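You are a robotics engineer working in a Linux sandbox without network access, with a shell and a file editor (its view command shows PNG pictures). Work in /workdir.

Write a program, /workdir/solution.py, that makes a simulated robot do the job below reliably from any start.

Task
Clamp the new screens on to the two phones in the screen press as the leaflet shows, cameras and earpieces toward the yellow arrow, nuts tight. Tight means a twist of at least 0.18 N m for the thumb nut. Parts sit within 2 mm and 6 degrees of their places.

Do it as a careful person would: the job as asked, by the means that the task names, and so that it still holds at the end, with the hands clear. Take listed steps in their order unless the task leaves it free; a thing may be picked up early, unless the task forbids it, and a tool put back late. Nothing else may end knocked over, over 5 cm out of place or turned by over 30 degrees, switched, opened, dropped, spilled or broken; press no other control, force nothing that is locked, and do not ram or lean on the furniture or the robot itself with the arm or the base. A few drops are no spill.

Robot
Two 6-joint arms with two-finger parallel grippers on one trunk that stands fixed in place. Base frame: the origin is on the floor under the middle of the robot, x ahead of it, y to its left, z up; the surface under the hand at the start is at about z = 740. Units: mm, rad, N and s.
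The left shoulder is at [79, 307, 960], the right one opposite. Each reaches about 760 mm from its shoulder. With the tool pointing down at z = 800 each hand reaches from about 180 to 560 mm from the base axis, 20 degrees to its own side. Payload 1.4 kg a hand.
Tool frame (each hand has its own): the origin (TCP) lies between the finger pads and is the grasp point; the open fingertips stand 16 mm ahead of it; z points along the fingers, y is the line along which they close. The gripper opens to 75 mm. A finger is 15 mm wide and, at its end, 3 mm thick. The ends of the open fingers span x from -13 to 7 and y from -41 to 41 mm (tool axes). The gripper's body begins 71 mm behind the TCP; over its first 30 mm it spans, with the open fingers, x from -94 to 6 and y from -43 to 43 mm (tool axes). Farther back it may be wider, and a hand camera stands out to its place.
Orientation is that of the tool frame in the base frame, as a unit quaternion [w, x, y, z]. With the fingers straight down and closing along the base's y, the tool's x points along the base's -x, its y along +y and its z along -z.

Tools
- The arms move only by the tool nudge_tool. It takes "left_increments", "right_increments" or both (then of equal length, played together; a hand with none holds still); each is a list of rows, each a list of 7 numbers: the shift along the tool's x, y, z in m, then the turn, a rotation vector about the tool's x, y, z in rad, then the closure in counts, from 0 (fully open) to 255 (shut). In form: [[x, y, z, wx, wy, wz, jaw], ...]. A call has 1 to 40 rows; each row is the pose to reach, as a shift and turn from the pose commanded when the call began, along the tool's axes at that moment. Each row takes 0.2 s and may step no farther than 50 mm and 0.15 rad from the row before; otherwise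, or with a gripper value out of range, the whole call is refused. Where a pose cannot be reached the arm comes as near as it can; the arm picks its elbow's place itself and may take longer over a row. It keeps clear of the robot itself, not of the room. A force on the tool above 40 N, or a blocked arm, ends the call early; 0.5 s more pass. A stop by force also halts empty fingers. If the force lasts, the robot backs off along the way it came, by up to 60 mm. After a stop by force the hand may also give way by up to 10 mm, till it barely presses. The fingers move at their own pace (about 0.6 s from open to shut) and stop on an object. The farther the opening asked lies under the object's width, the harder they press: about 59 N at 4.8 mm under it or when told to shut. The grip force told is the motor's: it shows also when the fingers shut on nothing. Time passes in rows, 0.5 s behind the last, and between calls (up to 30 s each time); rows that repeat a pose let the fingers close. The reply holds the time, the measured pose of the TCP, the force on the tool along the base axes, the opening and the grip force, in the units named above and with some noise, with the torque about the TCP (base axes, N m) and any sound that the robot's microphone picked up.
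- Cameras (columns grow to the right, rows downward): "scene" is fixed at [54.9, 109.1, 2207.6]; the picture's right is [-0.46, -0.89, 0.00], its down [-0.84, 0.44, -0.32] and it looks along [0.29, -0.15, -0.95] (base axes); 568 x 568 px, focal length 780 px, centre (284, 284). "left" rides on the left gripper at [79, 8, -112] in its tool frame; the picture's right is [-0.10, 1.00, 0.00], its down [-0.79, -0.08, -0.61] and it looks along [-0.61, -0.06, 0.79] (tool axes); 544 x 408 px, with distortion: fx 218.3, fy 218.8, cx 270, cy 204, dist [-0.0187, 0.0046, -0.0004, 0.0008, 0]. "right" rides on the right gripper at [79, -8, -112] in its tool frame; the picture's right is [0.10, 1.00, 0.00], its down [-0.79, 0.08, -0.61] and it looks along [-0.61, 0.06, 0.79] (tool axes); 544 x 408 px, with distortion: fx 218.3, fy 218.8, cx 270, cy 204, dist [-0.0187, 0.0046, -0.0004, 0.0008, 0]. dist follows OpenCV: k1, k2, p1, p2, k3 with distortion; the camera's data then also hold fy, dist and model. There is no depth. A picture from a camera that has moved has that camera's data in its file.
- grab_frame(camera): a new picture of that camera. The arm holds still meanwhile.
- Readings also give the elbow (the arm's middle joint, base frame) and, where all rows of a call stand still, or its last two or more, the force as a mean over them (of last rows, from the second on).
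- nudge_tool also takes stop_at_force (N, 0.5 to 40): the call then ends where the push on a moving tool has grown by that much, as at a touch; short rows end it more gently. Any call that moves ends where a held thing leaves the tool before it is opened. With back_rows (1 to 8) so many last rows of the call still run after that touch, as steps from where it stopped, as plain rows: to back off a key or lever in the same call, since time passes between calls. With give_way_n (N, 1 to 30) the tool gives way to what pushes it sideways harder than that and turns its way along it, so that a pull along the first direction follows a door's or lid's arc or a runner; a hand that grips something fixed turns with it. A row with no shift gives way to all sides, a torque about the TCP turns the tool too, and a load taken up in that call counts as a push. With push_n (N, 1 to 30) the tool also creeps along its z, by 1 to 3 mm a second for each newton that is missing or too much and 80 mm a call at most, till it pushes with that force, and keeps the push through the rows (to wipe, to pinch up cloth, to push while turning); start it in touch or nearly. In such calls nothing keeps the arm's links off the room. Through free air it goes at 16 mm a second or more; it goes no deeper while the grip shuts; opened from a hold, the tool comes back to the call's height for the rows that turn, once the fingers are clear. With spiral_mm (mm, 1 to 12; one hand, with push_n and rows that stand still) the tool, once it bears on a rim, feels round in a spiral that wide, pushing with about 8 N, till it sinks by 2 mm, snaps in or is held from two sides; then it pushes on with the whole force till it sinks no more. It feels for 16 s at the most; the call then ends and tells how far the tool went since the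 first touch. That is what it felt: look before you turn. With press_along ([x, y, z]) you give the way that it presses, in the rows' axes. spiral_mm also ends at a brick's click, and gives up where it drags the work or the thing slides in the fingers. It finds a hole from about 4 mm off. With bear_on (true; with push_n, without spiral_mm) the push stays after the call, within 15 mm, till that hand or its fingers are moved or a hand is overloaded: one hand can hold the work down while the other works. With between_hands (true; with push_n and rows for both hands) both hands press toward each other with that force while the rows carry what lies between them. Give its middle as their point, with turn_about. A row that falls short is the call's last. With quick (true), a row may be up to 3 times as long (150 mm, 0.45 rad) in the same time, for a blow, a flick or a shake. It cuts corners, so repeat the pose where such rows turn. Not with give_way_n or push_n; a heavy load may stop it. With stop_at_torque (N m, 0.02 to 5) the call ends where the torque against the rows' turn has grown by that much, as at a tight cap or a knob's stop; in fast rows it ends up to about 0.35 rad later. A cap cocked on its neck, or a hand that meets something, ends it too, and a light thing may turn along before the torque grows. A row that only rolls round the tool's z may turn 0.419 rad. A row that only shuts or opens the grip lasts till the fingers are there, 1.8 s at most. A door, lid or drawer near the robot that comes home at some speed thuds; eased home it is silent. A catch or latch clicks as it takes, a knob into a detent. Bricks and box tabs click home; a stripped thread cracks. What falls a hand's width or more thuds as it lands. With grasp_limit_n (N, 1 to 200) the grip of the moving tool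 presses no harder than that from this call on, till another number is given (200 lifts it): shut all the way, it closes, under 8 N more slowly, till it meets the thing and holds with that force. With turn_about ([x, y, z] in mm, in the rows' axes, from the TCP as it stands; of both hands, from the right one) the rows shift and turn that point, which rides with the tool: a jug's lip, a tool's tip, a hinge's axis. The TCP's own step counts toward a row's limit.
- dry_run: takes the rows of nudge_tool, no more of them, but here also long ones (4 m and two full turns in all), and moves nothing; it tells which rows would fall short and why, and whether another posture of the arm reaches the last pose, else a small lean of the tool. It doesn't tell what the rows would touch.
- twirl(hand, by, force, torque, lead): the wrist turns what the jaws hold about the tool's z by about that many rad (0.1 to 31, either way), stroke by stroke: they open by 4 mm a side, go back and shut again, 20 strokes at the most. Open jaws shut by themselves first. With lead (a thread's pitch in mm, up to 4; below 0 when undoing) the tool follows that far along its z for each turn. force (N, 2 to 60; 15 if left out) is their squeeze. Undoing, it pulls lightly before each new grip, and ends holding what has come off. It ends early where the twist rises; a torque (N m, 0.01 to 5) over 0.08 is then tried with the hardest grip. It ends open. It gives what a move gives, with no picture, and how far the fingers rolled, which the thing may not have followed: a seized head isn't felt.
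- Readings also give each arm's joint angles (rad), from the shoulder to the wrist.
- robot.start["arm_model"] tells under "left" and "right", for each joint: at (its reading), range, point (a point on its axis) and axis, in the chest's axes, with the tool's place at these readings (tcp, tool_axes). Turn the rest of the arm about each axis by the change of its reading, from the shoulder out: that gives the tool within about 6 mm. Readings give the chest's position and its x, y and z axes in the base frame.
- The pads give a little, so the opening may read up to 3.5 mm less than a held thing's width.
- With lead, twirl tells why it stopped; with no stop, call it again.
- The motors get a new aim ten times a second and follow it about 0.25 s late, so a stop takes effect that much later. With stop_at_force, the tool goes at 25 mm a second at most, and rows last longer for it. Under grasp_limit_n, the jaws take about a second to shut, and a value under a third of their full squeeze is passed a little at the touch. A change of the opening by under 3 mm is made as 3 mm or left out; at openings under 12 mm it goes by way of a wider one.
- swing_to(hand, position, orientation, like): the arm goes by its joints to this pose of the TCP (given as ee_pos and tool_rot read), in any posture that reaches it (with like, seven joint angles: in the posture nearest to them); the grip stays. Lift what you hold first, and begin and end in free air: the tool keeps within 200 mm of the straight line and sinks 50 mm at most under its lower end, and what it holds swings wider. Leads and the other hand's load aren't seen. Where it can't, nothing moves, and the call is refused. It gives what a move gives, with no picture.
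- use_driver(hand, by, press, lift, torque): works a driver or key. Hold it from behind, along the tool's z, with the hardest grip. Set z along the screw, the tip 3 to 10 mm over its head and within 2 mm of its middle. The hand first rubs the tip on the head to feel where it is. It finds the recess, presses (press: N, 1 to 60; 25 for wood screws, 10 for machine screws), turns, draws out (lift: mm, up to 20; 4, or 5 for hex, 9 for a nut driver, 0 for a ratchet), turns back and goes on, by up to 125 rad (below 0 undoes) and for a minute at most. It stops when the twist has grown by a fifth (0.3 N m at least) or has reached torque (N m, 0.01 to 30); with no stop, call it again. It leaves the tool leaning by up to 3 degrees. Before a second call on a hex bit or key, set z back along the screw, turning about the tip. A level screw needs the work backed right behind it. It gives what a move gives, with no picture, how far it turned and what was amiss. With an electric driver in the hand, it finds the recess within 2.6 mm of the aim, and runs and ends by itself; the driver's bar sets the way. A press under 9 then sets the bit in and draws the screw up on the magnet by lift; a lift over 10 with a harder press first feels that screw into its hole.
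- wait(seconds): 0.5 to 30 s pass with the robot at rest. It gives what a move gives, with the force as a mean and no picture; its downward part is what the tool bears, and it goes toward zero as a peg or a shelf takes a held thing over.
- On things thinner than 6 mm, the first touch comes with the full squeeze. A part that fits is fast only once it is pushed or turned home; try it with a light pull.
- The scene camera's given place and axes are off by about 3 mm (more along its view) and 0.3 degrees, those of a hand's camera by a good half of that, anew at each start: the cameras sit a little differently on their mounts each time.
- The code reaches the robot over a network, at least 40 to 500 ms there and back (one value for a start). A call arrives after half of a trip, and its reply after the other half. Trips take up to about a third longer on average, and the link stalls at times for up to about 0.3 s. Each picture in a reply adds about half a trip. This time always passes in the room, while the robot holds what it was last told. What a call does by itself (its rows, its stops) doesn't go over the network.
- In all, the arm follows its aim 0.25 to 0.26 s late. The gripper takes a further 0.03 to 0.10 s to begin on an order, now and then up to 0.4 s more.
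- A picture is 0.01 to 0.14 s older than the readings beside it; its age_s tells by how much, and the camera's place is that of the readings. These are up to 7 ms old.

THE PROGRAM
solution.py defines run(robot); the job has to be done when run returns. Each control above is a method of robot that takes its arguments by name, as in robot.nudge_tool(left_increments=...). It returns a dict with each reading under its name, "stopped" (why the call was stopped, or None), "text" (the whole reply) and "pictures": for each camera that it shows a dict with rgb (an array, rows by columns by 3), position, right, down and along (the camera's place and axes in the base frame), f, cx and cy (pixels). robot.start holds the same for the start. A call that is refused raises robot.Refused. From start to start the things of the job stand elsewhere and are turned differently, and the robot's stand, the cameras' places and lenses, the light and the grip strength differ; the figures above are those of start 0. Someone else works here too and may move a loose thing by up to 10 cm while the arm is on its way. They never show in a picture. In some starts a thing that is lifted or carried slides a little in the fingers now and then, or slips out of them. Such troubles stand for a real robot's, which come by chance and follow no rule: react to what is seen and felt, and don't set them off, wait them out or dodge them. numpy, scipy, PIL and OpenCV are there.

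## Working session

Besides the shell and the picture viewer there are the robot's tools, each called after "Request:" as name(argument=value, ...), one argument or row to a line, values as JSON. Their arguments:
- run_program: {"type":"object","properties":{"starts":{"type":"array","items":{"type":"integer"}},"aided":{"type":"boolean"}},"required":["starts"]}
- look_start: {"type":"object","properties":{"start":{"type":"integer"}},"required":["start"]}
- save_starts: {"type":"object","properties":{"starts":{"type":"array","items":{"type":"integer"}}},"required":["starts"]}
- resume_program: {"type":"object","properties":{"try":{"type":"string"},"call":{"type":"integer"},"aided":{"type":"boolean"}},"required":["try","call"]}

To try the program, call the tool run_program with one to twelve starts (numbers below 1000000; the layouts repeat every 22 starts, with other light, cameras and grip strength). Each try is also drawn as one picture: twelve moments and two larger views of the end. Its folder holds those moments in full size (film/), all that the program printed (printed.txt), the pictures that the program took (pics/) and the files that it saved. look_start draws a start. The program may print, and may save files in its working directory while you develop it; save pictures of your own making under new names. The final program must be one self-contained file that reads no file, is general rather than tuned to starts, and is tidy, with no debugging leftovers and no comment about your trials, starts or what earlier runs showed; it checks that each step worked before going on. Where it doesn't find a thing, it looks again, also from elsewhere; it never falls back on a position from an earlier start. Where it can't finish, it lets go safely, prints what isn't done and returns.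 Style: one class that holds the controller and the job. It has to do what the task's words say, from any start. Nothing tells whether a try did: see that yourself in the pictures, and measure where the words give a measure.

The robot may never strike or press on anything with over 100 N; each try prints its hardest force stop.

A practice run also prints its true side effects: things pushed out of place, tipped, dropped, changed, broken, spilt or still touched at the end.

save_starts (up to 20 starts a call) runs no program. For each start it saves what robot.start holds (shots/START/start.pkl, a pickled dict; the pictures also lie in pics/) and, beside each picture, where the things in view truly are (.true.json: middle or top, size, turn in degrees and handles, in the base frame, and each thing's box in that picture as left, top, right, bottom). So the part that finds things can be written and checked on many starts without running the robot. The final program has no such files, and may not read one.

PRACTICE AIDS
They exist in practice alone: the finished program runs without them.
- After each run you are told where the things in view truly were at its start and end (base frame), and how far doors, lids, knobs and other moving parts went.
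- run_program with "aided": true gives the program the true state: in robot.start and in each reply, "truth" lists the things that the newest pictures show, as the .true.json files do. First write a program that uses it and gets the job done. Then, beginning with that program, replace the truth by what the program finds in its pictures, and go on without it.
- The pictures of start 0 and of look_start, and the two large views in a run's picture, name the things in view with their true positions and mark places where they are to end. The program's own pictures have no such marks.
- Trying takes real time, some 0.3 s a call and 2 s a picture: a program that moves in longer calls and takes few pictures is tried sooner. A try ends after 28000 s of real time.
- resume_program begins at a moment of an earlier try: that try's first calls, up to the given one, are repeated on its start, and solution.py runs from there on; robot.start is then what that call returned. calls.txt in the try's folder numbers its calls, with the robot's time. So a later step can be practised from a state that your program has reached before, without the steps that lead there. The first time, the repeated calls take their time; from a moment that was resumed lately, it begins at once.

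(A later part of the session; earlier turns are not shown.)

```bash
cd /workdir && ls && wc -l src/*.py exp/*.py && cat src/a_head.py src/b_map.py
```

```text
brief.sh
exp
kin.py
mk.sh
pics
runs
shots
solution.py
src
start0
v
  273 src/a_head.py
  139 src/b_map.py
  277 src/c_see.py
  193 src/d_move.py
  228 src/e_job.py
   61 exp/base.py
   17 exp/c1.py
   18 exp/c2.py
   14 exp/c3.py
   17 exp/c4.py
   41 exp/c5.py
   22 exp/c6.py
   22 exp/c7.py
  110 exp/cal.py
   40 exp/dev.py
   19 exp/e1.py
   14 exp/e2.py
   14 exp/e3.py
    8 exp/ed.py
   28 exp/k1.py
    9 exp/k2.py
   20 exp/p1.py
   20 exp/r1.py
   24 exp/r2.py
   52 exp/replay.py
   33 exp/t1.py
   26 exp/vis0.py
   14 exp/x1.py
    7 exp/x2.py
 1760 total
"""Clamps new screens on to two phones in a screen press.

The arms' readings are off by degrees, so the hand cameras do the measuring: outlines of
the parts are fitted to the pictures, and one Kalman filter joins the fits into a map of
the parts and a model of each arm's errors. Units are mm, rad and N. Poses are 4 x 4
matrices; a part's x runs along it toward the arrow, and z = 0 is its underside.
"""
import itertools
from types import SimpleNamespace

import cv2
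import numpy as np
from numpy.linalg import inv, norm, solve
from scipy.spatial.transform import Rotation

DEG = np.pi / 180

# The press.
PLATE_TOP, POST_TOP, POST_X, BAY_Y = 14.0, 62.7, 80.0, 46.0
RISER = 11.0

# Colours as limits on log(red / green), log(blue / green) and brightness.
WOOD = np.array([140.0, 110.0, 76.0])
COLOURS = {
    "red": ((0.6, -0.5, 5), (9, 0.5, 999)),
    "blue": ((-9, 0.28, 5), (-0.22, 9, 999)),
    "green": ((-9, -0.8, 5), (-0.25, 0.08, 999)),
    "yellow": ((-0.05, -9, 5), (0.6, -0.66, 999)),
    "slate": ((-0.2, -0.17, 18), (0.13, 0.25, 110)),
    "black": ((-0.22, -0.22, 0), (0.2, 0.25, 75)),
    "grey": ((-0.13, -0.18, 40), (0.12, 0.2, 999)),
    "white": ((-0.13, -0.15, 70), (0.12, 0.2, 999)),
    "wood": ((0.12, -0.62, 40), (0.4, -0.2, 999)),
}


def frame(shift=(0, 0, 0), turn=(0, 0, 0)):
    pose = np.eye(4)
    pose[:3, :3] = cv2.Rodrigues(np.array(turn, float))[0]
    pose[:3, 3] = shift
    return pose


def unpack(step):
    return frame(step[:3], step[3:])


def pack(pose):
    return np.r_[pose[:3, 3], Rotation.from_matrix(pose[:3, :3]).as_rotvec()]


def spin(angle):
    return frame(turn=(0, 0, angle))


def raised(pose, height):
    return frame((0, 0, height)) @ pose


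def heading(pose):
    return np.arctan2(pose[1, 0], pose[0, 0])


def apply(pose, points):
    return np.asarray(points) @ pose[:3, :3].T + pose[:3, 3]


def adjoint(pose):
    """Takes a small motion in the pose's own axes to the axes of its parent."""
    matrix = np.zeros((6, 6))
    matrix[:3, :3] = matrix[3:, 3:] = pose[:3, :3]
    matrix[:3, 3:] = np.cross(pose[:3, 3], pose[:3, :3].T).T
    return matrix


def spread(x, y, z, roll, pitch, yaw):
    """Six lengths and angles, the angles given in degrees."""
    return np.array([x, y, z, roll * DEG, pitch * DEG, yaw * DEG])


# The arm: where each joint sits on the link before it, and its axis.
LINKS = [((0, 0, 0), 2), ((20, 0, 0), 1), ((0, 0, 264), 1), ((245, 0, 60), 1), ((74, 0, 0), 2), ((0, 0, 0), 0)]
FLANGE = frame((166.3, 0, -44), (0, np.pi / 2, 0))
UPPER_ARM, FOREARM, STRAIGHT = 264.0, np.hypot(245, 60), np.arctan2(60, 245) - np.pi / 2


def forward(shoulder, joints):
    """The tool's pose, and the motion that each joint gives (columns, base frame)."""
    pose, origins, axes = frame(shoulder), [], []
    for (shift, axis), angle in zip(LINKS, joints):
        pose = pose @ frame(shift, np.eye(3)[axis] * angle)
        origins.append(pose[:3, 3])
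        axes.append(pose[:3, axis])
    return pose @ FLANGE, np.c_[np.cross(origins, axes), axes].T


def inverse(shoulder, pose):
    """Joint angles for a tool pose; the elbow comes out straight where it is too far."""
    wrist = (pose @ inv(FLANGE))[:3, 3] - shoulder
    swing = np.arctan2(wrist[1], wrist[0])
    hand = spin(-swing) @ pose
    side, pitch = np.arcsin(np.clip(hand[1, 2], -1, 1)), np.arctan2(-hand[2, 2], hand[0, 2])
    out, up = norm(wrist[:2]) - 20 - 74 * np.cos(pitch), wrist[2] + 74 * np.sin(pitch)
    bend = np.arccos(np.clip((out**2 + up**2 - UPPER_ARM**2 - FOREARM**2) / (2 * UPPER_ARM * FOREARM), -1, 1))
    lift = np.arctan2(out, up) - np.arctan2(FOREARM * np.sin(bend), UPPER_ARM + FOREARM * np.cos(bend))
    elbow = bend + STRAIGHT
    rest = spin(-side) @ frame(turn=(0, -pitch, 0)) @ hand
    return np.array([swing, lift, elbow, pitch - lift - elbow, side, np.arctan2(rest[2, 1], rest[1, 1])])


def hand_pose(point, yaw=0.0, lean=0.0):
    """Fingers down, then leaning so that they point forward, then turned about the vertical."""
    return frame(point, (0, 0, yaw)) @ frame(turn=(0, np.pi - lean, 0))


def box(x0, x1, y0, y1):
    (x0, x1), (y0, y1) = sorted((x0, x1)), sorted((y0, y1))
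    return np.array([[x0, y0], [x1, y0], [x1, y1], [x0, y1]], float)


def rounded(half_x, half_y, radius):
    corners = np.repeat([(1, 1), (-1, 1), (-1, -1), (1, -1)], 5, axis=0) * [half_x - radius, half_y - radius]
    angles = (np.arange(4)[:, None] + np.linspace(0, 1, 5)).ravel() * np.pi / 2
    return corners + radius * np.c_[np.cos(angles), np.sin(angles)]


def disc(x, y, radius, sides=12):
    angles = np.arange(sides) * 2 * np.pi / sides
    return (x, y) + radius / np.cos(np.pi / sides) * np.c_[np.cos(angles), np.sin(angles)]


def prism(outline, bottom, top, colour=None, hole=False, noise=1.0):
    """A convex piece of a part, with points along its upper edge. Without a colour it only hides others."""
    points, along = [], []
    corners = outline[::-1] if hole else outline
    for start, side in zip(corners, np.roll(corners, -1, 0) - corners):
        count = max(1, round(norm(side) ** 0.75 / 1.5))
        points += [(*(start + side * (i + 0.5) / count), top) for i in range(count)]
        along += [(*(side / norm(side)), 0)] * count
    return SimpleNamespace(outline=outline, bottom=bottom, top=top, colour=colour, hole=hole, noise=noise,
                           points=np.array(points), along=np.array(along))


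def mark(outline, height, colour, noise=1.0):
    return prism(outline, height, height, colour, noise=noise)


def holes(places, radius, height, colour):
    return [prism(disc(x, 0, radius), height, height, colour, hole=True) for x in places]


def press_shape():
    paint = PLATE_TOP + 1
    return [prism(box(-100, 100, -90, 90), 0, PLATE_TOP, "slate"),
            mark(box(-65, 65, 31, 61), paint, "blue"),
            mark(box(-65, 65, -61, -31), paint, "red"),
            mark(np.array([[70, -13.1], [92.3, 0], [70, 13.1]]), paint, "yellow"),
            *[prism(disc(x, y, 3), PLATE_TOP, POST_TOP) for x in (POST_X, -POST_X) for y in (BAY_Y, -BAY_Y)]]


def mould_shape(colour):
    pieces = [prism(rounded(92, 18, 5), 0, 8, colour), *holes((POST_X, -POST_X), 3.5, 8, colour)]
    for x, y in itertools.product((1, -1), repeat=2):
        pieces += [prism(box(45 * x, 63.3 * x, 18 * y, 32.3 * y), 0, 8),
                   prism(box(45 * x, 63.3 * x, 29.7 * y, 32.3 * y), 8, 21, colour),
                   prism(box(60.7 * x, 63.3 * x, 14 * y, 32.3 * y), 8, 21, colour)]
    return pieces


def phone_shape(colour):
    return [prism(rounded(59, 28, 6.5), 0, 6.4), mark(rounded(56.9, 25.6, 4.1), 6.4, "green", 1.8),
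            mark(box(-43.2, 24.9, -23.4, 23.4), 6.4, colour), mark(box(29.8, 51.4, -2.8, 20.2), 6.4, "white")]


def screen_shape(colour):
    display = [mark(box(-53.7, 47.7, -25.05, 25.05), 2.7, "black")] if colour == "white" else []
    return [prism(rounded(59, 28, 6.7), 0, 2.7, colour), *display]


def pad_shape():
    return [prism(rounded(59, 28, 7), 0, 7.2, "green")]


def bar_shape():
    return [prism(rounded(92, 15, 5), 0, 10, "grey"), *holes((POST_X, -POST_X), 3.5, 10, "grey")]


def nut_shape():
    return [prism(disc(0, 0, 13.8, 32), 0, 16, "yellow"), *holes((0,), 3, 16, "yellow")]


# A finger's corners in the tool frame (y outward from its pad), and the lines that outline it.
FINGER = np.array([(7, 0, 16), (7, 2.8, 16), (7.1, 7.6, -11.3), (6.9, 23.3, -48.1), (15.6, 17.6, -62),
                   (-7.3, 0, 14.5), (-36, 0, -27), (15, 0, -70)])
FINGER_LINES = [(1, 2, 8), (2, 3, 16), (3, 4, 5), (6, 5, 16)]
RACK = np.array([(26.8, -30, -74.1), (26.8, 30, -74.1)])


def lattice(low, high, pitch):
    axes = [np.linspace(a, b, int(np.ceil((b - a) / pitch)) + 1) for a, b in zip(low, high)]
    return np.array(list(itertools.product(*axes)))


# Points that fill a finger, and the rest of the hand with its camera.
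FINGER_POINTS = np.vstack([lattice((-7.3 - 0.68 * (16 - z), 0, z), (7, np.interp(-z, (-16, 11, 48), (2.8, 7.6, 23)), z), 6)
                           for z in (16, 12, 8, 3, -3, -11, -20, -30, -40, -50, -60)])
BODY_POINTS = np.vstack([lattice((-94, -46, -101), (10, 46, -71), 12), lattice((-84, -40, -200), (-4, 40, -101), 25),
                         lattice((0, -12, -124), (65, 12, -108), 10),
                         apply(frame((79, 0, -112), (0, -0.66, 0)), lattice((-14, -22, -19), (14, 22, 9), 10))])
PLATFORM = np.array([(-80, -440, 780), (168, 440, 853)])


def box_distance(points, low, high):
    beyond = np.maximum(low - points, points - high)
    return norm(np.maximum(beyond, 0), axis=1) + np.minimum(beyond.max(1), 0)


def eased(rows):
    """Shares of a move, row by row, that starts and ends gently."""
    return (1 - np.cos(np.linspace(0, np.pi, int(np.ceil(rows)) + 1)[1:])) / 2


def blend(start, end, share):
    step = pack(inv(start) @ end)
    return start @ unpack(share * step)


def project(picture, points):
    """Pixels of points given in the camera's frame."""
    x, y = np.moveaxis(points[..., :2] / np.maximum(points[..., 2:], 5), -1, 0)
    k1, k2, p1, p2, k3 = picture.get("dist", np.zeros(5))
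    r = np.minimum(x * x + y * y, 4)
    bulge = 1 + r * (k1 + r * (k2 + r * k3)) + 2 * np.clip(p1 * y + p2 * x, -0.01, 0.01)
    return np.stack([picture["f"] * (x * bulge + p2 * r) + picture["cx"] - 0.5,
                     picture.get("fy", picture["f"]) * (y * bulge + p1 * r) + picture["cy"] - 0.5], -1)


def sample(image, pixels, how=cv2.INTER_LINEAR):
    pixels = pixels.astype(np.float32)
    if pixels.ndim == 2:
        return sample(image, pixels[None], how)[0]
    return cv2.remap(image, pixels[..., 0], pixels[..., 1], how)


def limits(colour):
    bounds = np.array(COLOURS[colour], np.float32)
    bounds[:, 2] = np.log(bounds[:, 2] + 2) / 4
    return bounds


def belongs(tints, bounds):
    """How surely (0 to 1) each tint lies within a colour's limits."""
    margin = np.minimum(tints - bounds[..., 0, :], bounds[..., 1, :] - tints)
    return np.clip(0.5 + np.minimum(np.minimum(margin[..., 0], margin[..., 1]), margin[..., 2]) / 0.1, 0, 1)


def contrast(inner, outer):
    step = norm(inner - outer, axis=-1)
    return step / (step + 0.12 * norm(inner + outer, axis=-1) + 0.005)


def fill(image, pixels, value):
    cv2.fillPoly(image, [np.round(pixels * 8).astype(np.int32)], value, shift=3)


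def hull(pixels):
    return cv2.convexHull(pixels.astype(np.float32))[:, 0]


def select(edges, chosen):
    return SimpleNamespace(**{name: values[chosen] for name, values in vars(edges).items()})


class ScreenPressJob:
    """Finds the parts, drives both arms and stacks the two bays of the press."""

    ARM_ERROR = spread(1.5, 1.5, 1.5, 0.3, 0.3, 0.3)
    PLAY = np.array([2.7, 0, 0, 0, 1.5, 1.0]) * 1e-3
    SCATTER = np.array([1.7, 5, 4, 3, 2, 3]) * 1e-3
    STIFFNESS = np.array([80, 80, 80, 10, 10, 10]) * 1e3
    JOINT_LOW = np.array([-1.5, -1.4, STRAIGHT + 0.3, -1.46, -1.46, -1.98])
    JOINT_HIGH = np.array([1.5, 1.9, 1.41, 1.46, 1.46, 1.98])
    CRUISE = 85.0
    TIP_HEIGHT = {"mould": 1.5, "phone": -0.5, "screen": -0.3, "pad": 1.3, "bar": 2.0, "nut": 3.5}
    SQUEEZE = {"mould": 40, "phone": 20, "screen": 20, "pad": 15, "bar": 45, "nut": 25}
    MOST_LEAN = {"mould": 35, "phone": 40, "screen": 40, "pad": 40, "bar": 35, "nut": 50}

    def __init__(self, robot):
        self.robot, self.reply = robot, robot.start
        self.nodes, self.cov = [], np.zeros((0, 0))
        self.table = self.add_node(None, frame((0, 0, 740)), spread(0, 0, 7, 0.1, 0.1, 0))
        self.arms = [self.add_arm("right", -1), self.add_arm("left", 1)]
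        self.things = []
        self.press = self.add_thing("press", press_shape())
        self.phones = [self.add_thing("phone", phone_shape(c), c, RISER) for c in ("blue", "red")]
        self.moulds = [self.add_thing("mould", mould_shape(c), c) for c in ("blue", "red")]
        self.pads = [self.add_thing("pad", pad_shape()) for _ in range(2)]
        self.screens = [self.add_thing("screen", screen_shape(c), c, RISER) for c in ("white", "black")][::-1]
        self.bars = [self.add_thing("bar", bar_shape()) for _ in range(2)]
        self.nuts = [self.add_thing("nut", nut_shape()) for _ in range(4)]

    # The map: a tree of frames whose errors share one covariance.

    def add_states(self, sigmas):
        first = len(self.cov)
        self.cov = np.pad(self.cov, (0, len(sigmas)))
        self.cov[first:, first:] = np.diag(np.square(sigmas))
        return slice(first, len(self.cov))

    def add_node(self, parent, local, sigmas, arm=None):
        node = SimpleNamespace(number=len(self.nodes), parent=parent, local=local, arm=arm,
                               states=self.add_states(sigmas))
        self.nodes.append(node)
        return node

    def add_arm(self, name, side):
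        arm = SimpleNamespace(name=name, side=side, shoulder=np.array([60, 300 * side, 960.0]),
                              errors=np.zeros(12), play=np.zeros(6), gains=None, held=None, jaw=0,
                              anchored=False, parked=False, surveyed=False,
                              sag=np.zeros(6), band=np.array([3, 14, 9, 11, 12, 7]) * 1e-3)
        arm.states = self.add_states(np.array([1.5, 2.5, 3, 3, 3, 3, 0, 0.7, 1.5, 3, 3, 3]) * DEG)
        arm.command = self.read_pose(arm)
        arm.joints = inverse(arm.shoulder, arm.command)
        arm.mounts = [inv(self.read_pose(arm)) @ self.camera_pose(self.reply["pictures"][name])]
        arm.tool = self.add_node(None, np.eye(4), self.ARM_ERROR, arm)
        arm.camera = self.add_node(arm.tool, arm.mounts[0], spread(1.8, 1.8, 2.5, 0.15, 0.15, 0.15))
        return arm

    def add_thing(self, kind, pieces, colour="", rest=0.0):
        thing = self.add_node(self.table, np.eye(4), np.zeros(6))
        vars(thing).update(kind=kind, name=f"{colour} {kind}".strip(), pieces=pieces, rest=rest, found=False,
                           size=np.r_[2 * pieces[0].outline.max(0), pieces[0].top])
        self.things.append(thing)
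        return thing

    def read_pose(self, arm):
        w, x, y, z = self.reply[f"{arm.name}_tool_rot"]
        return frame(self.reply[f"{arm.name}_ee_pos"], Rotation.from_quat([x, y, z, w]).as_rotvec())

    def opening(self, arm):
        return self.reply[f"{arm.name}_gripper_width"]

    @staticmethod
    def camera_pose(picture):
        axes = np.array([picture["right"], picture["down"], picture["along"]]).T
        return frame(picture["position"], Rotation.from_matrix(axes).as_rotvec())

    @staticmethod
    def error_terms(arm, joints):
        """How an arm's offsets and its give under its own weight add to its joint angles."""
        pose, motions = forward(arm.shoulder, joints)
        centre = apply(pose, (-44, 0, -130))
        drop = -(motions[2] + np.cross(motions[3:].T, centre)[:, 2]) / 300
        return np.c_[np.eye(6), np.diag(drop - [0, 1, 1, 0, 0, 0])]

    def locate(self, node):
        """A frame's pose in the base frame, and how each state moves it."""
        if node.parent is not None:
            base, jacobian = self.locate(node.parent)
        else:
            base, jacobian = np.eye(4), np.zeros((6, len(self.cov)))
        if node.arm is not None:
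            arm = node.arm
            terms = self.error_terms(arm, arm.joints)
            base, motions = forward(arm.shoulder, arm.joints + arm.play + terms @ arm.errors)
            jacobian[:, arm.states] = motions @ terms
        pose = base @ node.local
        jacobian[:, node.states] += adjoint(pose)
        return pose, jacobian

    def pose(self, node):
        return self.locate(node)[0]

    def relate(self, node, other):
        """The node's pose in the other's frame, and how each state moves it in its own axes."""
        (pose, jacobian), (base, base_jacobian) = self.locate(node), self.locate(other)
        return inv(base) @ pose, adjoint(inv(pose)) @ (jacobian - base_jacobian)

    def attach(self, node, parent):
        change = np.eye(len(self.cov))
        node.local, change[node.states] = self.relate(node, parent)
        node.parent, self.cov = parent, change @ self.cov @ change.T

    def loosen(self, node, sigmas, keep=1.0):
        self.cov[node.states] *= keep
        self.cov[:, node.states] *= keep
        self.cov[node.states, node.states] += np.diag(np.square(sigmas))

    def fuse(self, node, other, information, pull):
        """Takes in a measurement of the node's pose in the other's frame, in information form."""
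        before, jacobian = self.relate(node, other)
        link = self.cov @ jacobian.T
        prior = jacobian @ link
        gain = link @ inv(np.eye(6) + information @ prior)
        goal = before @ unpack(jacobian @ gain @ pull)
        for _ in range(2):
            step = link @ solve(prior + 1e-12 * np.eye(6), pack(inv(self.relate(node, other)[0]) @ goal))
            for each in self.nodes:
                each.local = each.local @ unpack(step[each.states])
            for arm in self.arms:
                arm.errors = arm.errors + step[arm.states]
        self.cov = self.cov - gain @ information @ link.T
        self.cov = (self.cov + self.cov.T) / 2

    def note_joints(self, arm, joints):
        """Takes in new joint readings; the unexplained part of the arm's error fades as it moves."""
        travel = joints - arm.joints
        arm.joints, arm.play = joints, np.clip(arm.play - travel, -self.PLAY, self.PLAY)
        keep = 0.95 * np.exp(-norm(travel) / 0.08)
        arm.tool.local = unpack(keep * pack(arm.tool.local))
        self.loosen(arm.tool, self.ARM_ERROR * np.sqrt(1 - keep**2), keep)
```

```bash
cd /workdir && cat src/c_see.py
```

```text
    # Seeing.

    def take_view(self, arm):
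        picture = self.robot.grab_frame(camera=arm.name)["pictures"][arm.name]
        camera = self.camera_pose(picture)
        if len(arm.mounts) < 30:
            arm.mounts.append(inv(self.read_pose(arm)) @ camera)
        self.note_joints(arm, inverse(arm.shoulder, camera @ inv(np.mean(arm.mounts, 0))))
        rgb = np.asarray(picture["rgb"], np.float32)
        if arm.gains is None:
            red, blue = rgb[..., 0] / (rgb[..., 1] + 1), rgb[..., 2] / (rgb[..., 1] + 1)
            wood = rgb[(red > 1.17) & (red < 1.75) & (blue > 0.4) & (blue < 0.8) & (rgb[..., 1] > 45)]
            arm.gains = WOOD / np.median(wood, 0) if len(wood) > 2000 else None
        if arm.gains is not None:
            rgb = rgb * arm.gains.astype(np.float32)
        smooth = cv2.GaussianBlur(rgb, (0, 0), 0.6)
        logs = np.log(smooth + 6)
        tints = np.dstack([logs[..., 0] - logs[..., 1], logs[..., 2] - logs[..., 1], np.log(smooth.mean(2) + 2) / 4])
        return SimpleNamespace(arm=arm, picture=picture, light=(rgb / 255) ** 2.2, tints=tints,
                               free=self.free_pixels(arm, picture), fits={})

    def free_pixels(self, arm, picture):
        """Marks the pixels that the gripper does not cover."""
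        tool = inv(arm.camera.local)
        free = np.zeros(picture["rgb"].shape[:2], np.uint8)
        free[1:-1, 1:-1] = 1
        for side in (1, -1):
            finger = (FINGER + (0, self.opening(arm) / 2, 0)) * (1, side, 1)
            fill(free, hull(project(picture, apply(tool, finger))), 0)
        a, b = project(picture, apply(tool, RACK))
        a, b = 3 * a - 2 * b, 3 * b - 2 * a
        fill(free, np.array([a, b, b + (0, 999), a + (0, 999)]), 0)
        return cv2.erode(free, np.ones((7, 7), np.uint8))

    def draw_labels(self, view):
        """Paints the known pieces from the lowest up; gives their numbers as a picture, and the pieces."""
        camera = inv(self.pose(view.arm.camera))
        poses = [(thing, self.pose(thing)) for thing in self.things if thing.found]
        order = sorted(((thing, piece, pose) for thing, pose in poses for piece in thing.pieces),
                       key=lambda entry: entry[2][2, 3] + entry[1].top)
        labels = np.zeros(view.free.shape, np.uint8)
        for number, (_, piece, pose) in enumerate(order, 1):
            top = np.r_[piece.points, np.c_[piece.outline, np.full(len(piece.outline), piece.top)]]
            points = apply(camera @ pose, np.r_[top, top - (0, 0, piece.top - piece.bottom)])
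            points = points[points[:, 2] > 15]
            if len(points) > 2:
                fill(labels, hull(project(view.picture, points)), number)
        return labels, order

    @staticmethod
    def trace(view, pose, points, along):
        """Pixels of edge points, and the outward direction at each."""
        pixels = project(view.picture, apply(pose, points))
        tangent = project(view.picture, apply(pose, points + 0.05 * along)) - pixels
        return pixels, tangent[:, ::-1] * (-1, 1) / (norm(tangent, axis=1, keepdims=True) + 1e-12)

    def visible_edges(self, view, thing, drawing):
        """The edge points of a thing that should show, and their share of its outline."""
        labels, order = drawing
        pose = self.relate(thing, view.arm.camera)[0]
        colours = np.array([""] + [piece.colour or "" for _, piece, _ in order])
        foreign = np.array([False] + [owner is not thing for owner, _, _ in order])
        rows, shown = [], []
        for number, (owner, piece, _) in enumerate(order, 1):
            if owner is not thing or piece.colour is None:
                continue
            under = piece.points - (0, 0, piece.top - piece.bottom)
            pixels, out = self.trace(view, pose, piece.points, piece.along)
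            lower = project(view.picture, apply(pose, under))
            wall = ((lower - pixels) * out).sum(1)
            for points, at, is_top in ((piece.points, pixels, True), (under, lower, False)):
                inner, outer = (sample(labels, at + step * out, cv2.INTER_NEAREST) for step in (-1.5, 2))
                free = (sample(view.free, at, cv2.INTER_NEAREST) > 0) & (apply(pose, points)[:, 2] > 25)
                seen = free & (inner <= number) & (outer <= number)
                blends = (colours[outer] == piece.colour) & (outer != number) & (not piece.hole)
                if is_top:
                    shown += list(free & ~(foreign[inner] & (inner > number)))
                    crease = wall > 2.2
                    seen &= (wall <= 0) if piece.colour == "black" else crease | ~blends
                    noise = 1 + 2 * np.where(crease, 0.1, np.maximum(wall - 0.2, 0))
                else:
                    crease, sharp = np.zeros(len(wall), bool), piece.colour == "black"
                    seen &= (wall > (0 if sharp else 2.2)) & ~blends & (piece.bottom == 0)
                    noise = np.full(len(wall), 1.5 if sharp or thing is view.arm.held else 4.0)
                beyond = np.where(crease, 1, 0 if piece.hole else -1)
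                bounds = np.tile(limits(piece.colour), (len(wall), 1, 1))
                rows.append([values[seen] for values in (points, piece.along, noise * piece.noise, beyond, bounds)])
        names = ("points", "along", "noise", "beyond", "bounds")
        return SimpleNamespace(**{n: np.concatenate(v) for n, v in zip(names, zip(*rows))}), np.mean(shown)

    @staticmethod
    def edge_score(edges, light_in, light_out, like_in, like_out):
        """How well pairs of pixels on either side of a line suit each edge point."""
        beyond = edges.beyond[:, None]
        outside = np.where(beyond > 0, 0.3 + 0.7 * like_out, np.where(beyond < 0, 1 - 0.55 * like_out, 0.8))
        return contrast(light_in, light_out) * (0.1 + 0.9 * like_in) * outside

    def best_shift(self, view, edges, pose, reach):
        """Slides the whole outline over the picture; gives the edge points where it suits best."""
        pixels, out = self.trace(view, pose, edges.points, edges.along)
        steps = np.arange(-(reach // 2), reach // 2 + 1) * 2.0
        shifts = np.stack(np.meshgrid(steps, steps), -1).reshape(-1, 2)
        few = slice(None, None, 1 + len(pixels) // 90)
        some = select(edges, few)
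        sides = [(pixels + step * out)[few, None] + shifts for step in (-1.7, 1.7)]
        score = self.edge_score(some, *[sample(view.light, at) for at in sides],
                                *[belongs(sample(view.tints, at), some.bounds[:, None]) for at in sides])
        score = np.where(sample(view.free, sides[0], cv2.INTER_NEAREST) > 0, score, 0.2)
        best = shifts[np.argmax(score.mean(0) * (1 - 0.1 * (norm(shifts, axis=1) / reach) ** 2))]
        return pixels + best, out, np.ones(len(pixels), bool)

    def match_edges(self, view, edges, pose, reach):
        """Seeks each edge point's edge along its normal, to a fraction of a pixel."""
        pixels, out = self.trace(view, pose, edges.points, edges.along)
        steps = np.arange(-reach - 2, reach + 2.1, 0.5)
        line = pixels[:, None] + steps[:, None] * out[:, None]
        light = sample(view.light, line, cv2.INTER_CUBIC)
        like = belongs(sample(view.tints, line), edges.bounds[:, None])
        slope = norm(light[:, 4:] + light[:, 3:-1] - light[:, 1:-3] - light[:, :-4], axis=2)
        before, here, after = slope[:, 1:-3], slope[:, 2:-2], slope[:, 3:-1]
        score = self.edge_score(edges, light[:, 1:-7], light[:, 7:-1], like[:, 1:-7], like[:, 7:-1])
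        score *= (here >= before) & (here >= after) & (here >= slope[:, :-4]) & (here >= slope[:, 4:])
        at = np.arange(len(pixels)), np.argmax(score * np.exp(-0.7 * (steps[4:-4] / reach) ** 2), 1)
        bend = np.minimum(before[at] - 2 * here[at] + after[at], -1e-9)
        offset = steps[4:-4][at[1]] + np.clip(0.25 * (before[at] - after[at]) / bend, -0.3, 0.3)
        found = pixels + offset[:, None] * out
        return found, out, (score[at] > 0.15) & (sample(view.free, found, cv2.INTER_NEAREST) > 0)

    def fit(self, view, edges, start, prior):
        """Fits a pose to the edges. A seventh unknown lets all edges seem a little swollen."""
        def misses(pose, found, out):
            points = apply(pose, edges.points)
            ray = points[:, :2] / points[:, 2:]
            push = np.c_[out, -(out * ray).sum(1)] * view.picture["f"] / points[:, 2:] @ pose[:3, :3]
            return (((found - project(view.picture, points)) * out).sum(1),
                    np.c_[push, np.cross(edges.points, push), np.ones(len(push))])

        slopes = misses(start, *self.trace(view, start, edges.points, edges.along))[1][:, :6]
        doubt = np.sqrt(np.median(((slopes @ prior) * slopes).sum(1)))
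        stiffness = np.diag(np.full(7, 1 / 0.15**2))
        stiffness[:6, :6] = inv(prior)
        state = np.zeros(7)
        for reach in (None, 7, 4, 2.5, 1.5, 1.5) if doubt > 1.3 else (3, 2, 1.5, 1.5):
            pose = start @ unpack(state[:6])
            found, out, good = (self.match_edges(view, edges, pose, reach) if reach
                                else self.best_shift(view, edges, pose, np.clip(2.5 * doubt, 6, 30)))
            scale = (reach or 12) / 4 * edges.noise
            for _ in range(3):
                miss, slopes = misses(start @ unpack(state[:6]), found, out)
                miss -= state[6]
                weights = good / (scale**2 + miss**2) / (1 + len(miss) / 100)
                information = slopes.T @ (slopes * weights[:, None])
                pull = slopes.T @ (weights * miss) + information @ state
                state = solve(information + stiffness, pull)
        good &= np.abs(miss) < edges.noise * np.clip(start[2, 3] / 300, 0.6, 1)
        swell = information[:6, 6] / (information[6, 6] + stiffness[6, 6])
        return SimpleNamespace(information=information[:6, :6] - np.outer(swell, information[6, :6]),
                               pull=pull[:6] - swell * pull[6], step=state[:6],
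                               quality=np.average(good, weights=1 / edges.noise))

    def measure(self, view, thing, drawing, slack):
        """Fits a thing where the map has it, and with more slack if that suits the picture better."""
        edges, share = self.visible_edges(view, thing, drawing)
        if len(edges.points) < 15 or share < 0.15:
            return None
        start, jacobian = self.relate(thing, view.arm.camera)
        tight = jacobian @ self.cov @ jacobian.T
        loose = tight + np.diag(np.square(slack))
        fit = self.fit(view, edges, start, tight + np.diag(np.square(slack / 6)))
        if fit.quality < 0.9 and slack.any():
            other = self.fit(view, edges, start, loose)
            fit = other if other.quality > fit.quality + 0.08 else fit
        gains = [fit.pull @ cov @ solve(np.eye(6) + fit.information @ cov, fit.pull) for cov in (loose, tight)]
        fit.share, fit.moved, fit.strain = share, gains[0] - gains[1] > 20, fit.step @ solve(loose, fit.step)
        return fit

    def track(self, view, first=()):
        """Refits the known things that are in view, the given ones and the nearest ones first."""
        drawing = self.draw_labels(view)
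        eye = self.pose(view.arm.tool)[:3, 3]
        others = sorted((thing for thing in self.things if thing.found and thing not in first),
                        key=lambda thing: norm(self.pose(thing)[:3, 3] - eye) - thing.size[:2].sum())
        for thing in [*first, *others]:
            if len(view.fits) >= len(first) + 5:
                break
            slack = spread(3, 0.6, 2, 2, 5, 1.5) if thing is view.arm.held else spread(4, 4, 0.3, 0.2, 0.2, 3)
            fit = self.measure(view, thing, drawing, slack)
            if fit is None or fit.quality < 0.55 or fit.strain > 45 or (fit.moved and fit.share < 0.4):
                continue
            self.loosen(thing, slack if fit.moved else slack / 40)
            self.fuse(thing, view.arm.camera, fit.information, fit.pull)
            view.fits[thing.number] = fit
            if norm(fit.step[:3]) > 1:
                drawing = self.draw_labels(view)

    def fit_fingers(self, view):
        """Measures where the camera sits on the hand from the outline of the open fingers."""
        arm, points, along = view.arm, [], []
        for side, (a, b, count) in itertools.product((1, -1), FINGER_LINES):
            a, b = (FINGER[[a, b]] + (0, self.opening(arm) / 2, 0)) * (1, side, 1)
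            points += [a + (b - a) * share for share in np.linspace(0.1, 0.9, count)]
            along += [side * (a - b) / norm(a - b)] * count
        edges = SimpleNamespace(points=np.array(points), along=np.array(along), noise=np.full(len(points), 1.5),
                                beyond=np.full(len(points), -1), bounds=np.tile(limits("black"), (len(points), 1, 1)))
        whole = SimpleNamespace(**{**vars(view), "free": np.ones_like(view.free)})
        start, jacobian = self.relate(arm.tool, arm.camera)
        fit = self.fit(whole, edges, start, jacobian @ self.cov @ jacobian.T + np.diag([1, 1, 1, 0, 0, 0]))
        if fit.quality > 0.6:
            self.fuse(arm.tool, arm.camera, fit.information, fit.pull)
            view.free = self.free_pixels(arm, view.picture)
        return fit

    def candidates(self, view, thing, rest):
        """Poses on the table at which the thing's colours, seen from above, suit the picture."""
        cell, half = 3.0, int(norm(thing.size[:2]) / 6) + 5
        ground = np.stack(np.meshgrid(np.arange(100, 820, cell), np.arange(-720, 600, cell), rest + thing.size[2]), -1)
        ground = ground[:, :, 0]
        points = apply(self.relate(self.table, view.arm.camera)[0], ground)
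        pixels = project(view.picture, points)
        seen = (sample(view.free, pixels, cv2.INTER_NEAREST) > 0) & (points[..., 2] > 25)
        seen &= norm(points, axis=2) < 560
        if not seen.any():
            return []
        window = np.ix_(seen.any(1), seen.any(0))
        ground, seen, tints = ground[window], seen[window], sample(view.tints, pixels[window])
        colours = sorted({piece.colour for piece in thing.pieces} - {None, "slate"})
        maps = [np.where(seen, belongs(tints, limits(colour)), 0.3).astype(np.float32) for colour in colours]
        yaws = np.arange(0, {"nut": 1, "press": 360, "phone": 360}.get(thing.kind, 180), 6) * DEG
        scores = np.zeros((len(yaws), *seen.shape), np.float32)
        for score, yaw in zip(scores, yaws):
            plan = np.zeros((2 * half + 1,) * 2, np.uint8)
            for piece in thing.pieces:
                if piece.colour in colours:
                    fill(plan, piece.outline @ spin(yaw)[:2, :2].T / cell + half, colours.index(piece.colour) + 1)
            areas = [(plan == number + 1).astype(np.float32) for number in range(len(colours))]
            weights = np.sqrt([area.sum() for area in areas])
            for area, like, weight in zip(areas, maps, weights / weights.sum()):
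                ring = cv2.dilate(area, np.ones((5, 5))) - area
                score += weight * cv2.filter2D(like, -1, area / max(area.sum(), 1) - ring / max(ring.sum(), 1))
        best, poses = scores.max(0), []
        while len(poses) < 6 and best.max() > 0.35:
            at = np.unravel_index(best.argmax(), best.shape)
            poses.append(frame((*ground[at][:2], rest), (0, 0, yaws[scores[:, at[0], at[1]].argmax()])))
            best[norm(ground - ground[at], axis=2) < 0.8 * thing.size[1]] = 0
        return poses + [pose @ spin(np.pi) for pose in poses if thing.name == "white screen"]

    def taken(self, pose):
        """Whether a pose on the table lies within a thing that is already known."""
        point = (self.pose(self.table) @ pose)[:3, 3]
        return any(thing.found and thing.parent is self.table
                   and (np.abs(apply(inv(self.pose(thing)), point)[:2]) < thing.size[:2] / 2 + 3).all()
                   for thing in self.things)

    def search(self, view, thing, rests):
        """Seeks a thing anywhere in a view, and puts it on the map if its outline fits."""
        def suppose(pose):
            thing.parent, thing.local, thing.found = self.table, pose, True
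            self.loosen(thing, spread(6, 6, 0.3, 0.2, 0.2, 4), keep=0)

        trials = []
        for pose in [pose for rest in rests for pose in self.candidates(view, thing, rest) if not self.taken(pose)]:
            suppose(pose)
            fit = self.measure(view, thing, self.draw_labels(view), np.zeros(6))
            if fit is not None and fit.share > 0.72 and fit.quality > 0.62 and fit.strain < 30:
                trials.append((fit, pose))
            self.debug("candidate", thing, pose, fit)
        thing.found = False
        if trials:
            fit, pose = max(trials, key=lambda trial: trial[0].quality)
            suppose(pose)
            self.fuse(thing, view.arm.camera, fit.information, fit.pull)
            view.fits[thing.number] = fit
        return thing.found

    def debug(self, *a):
        pass
```

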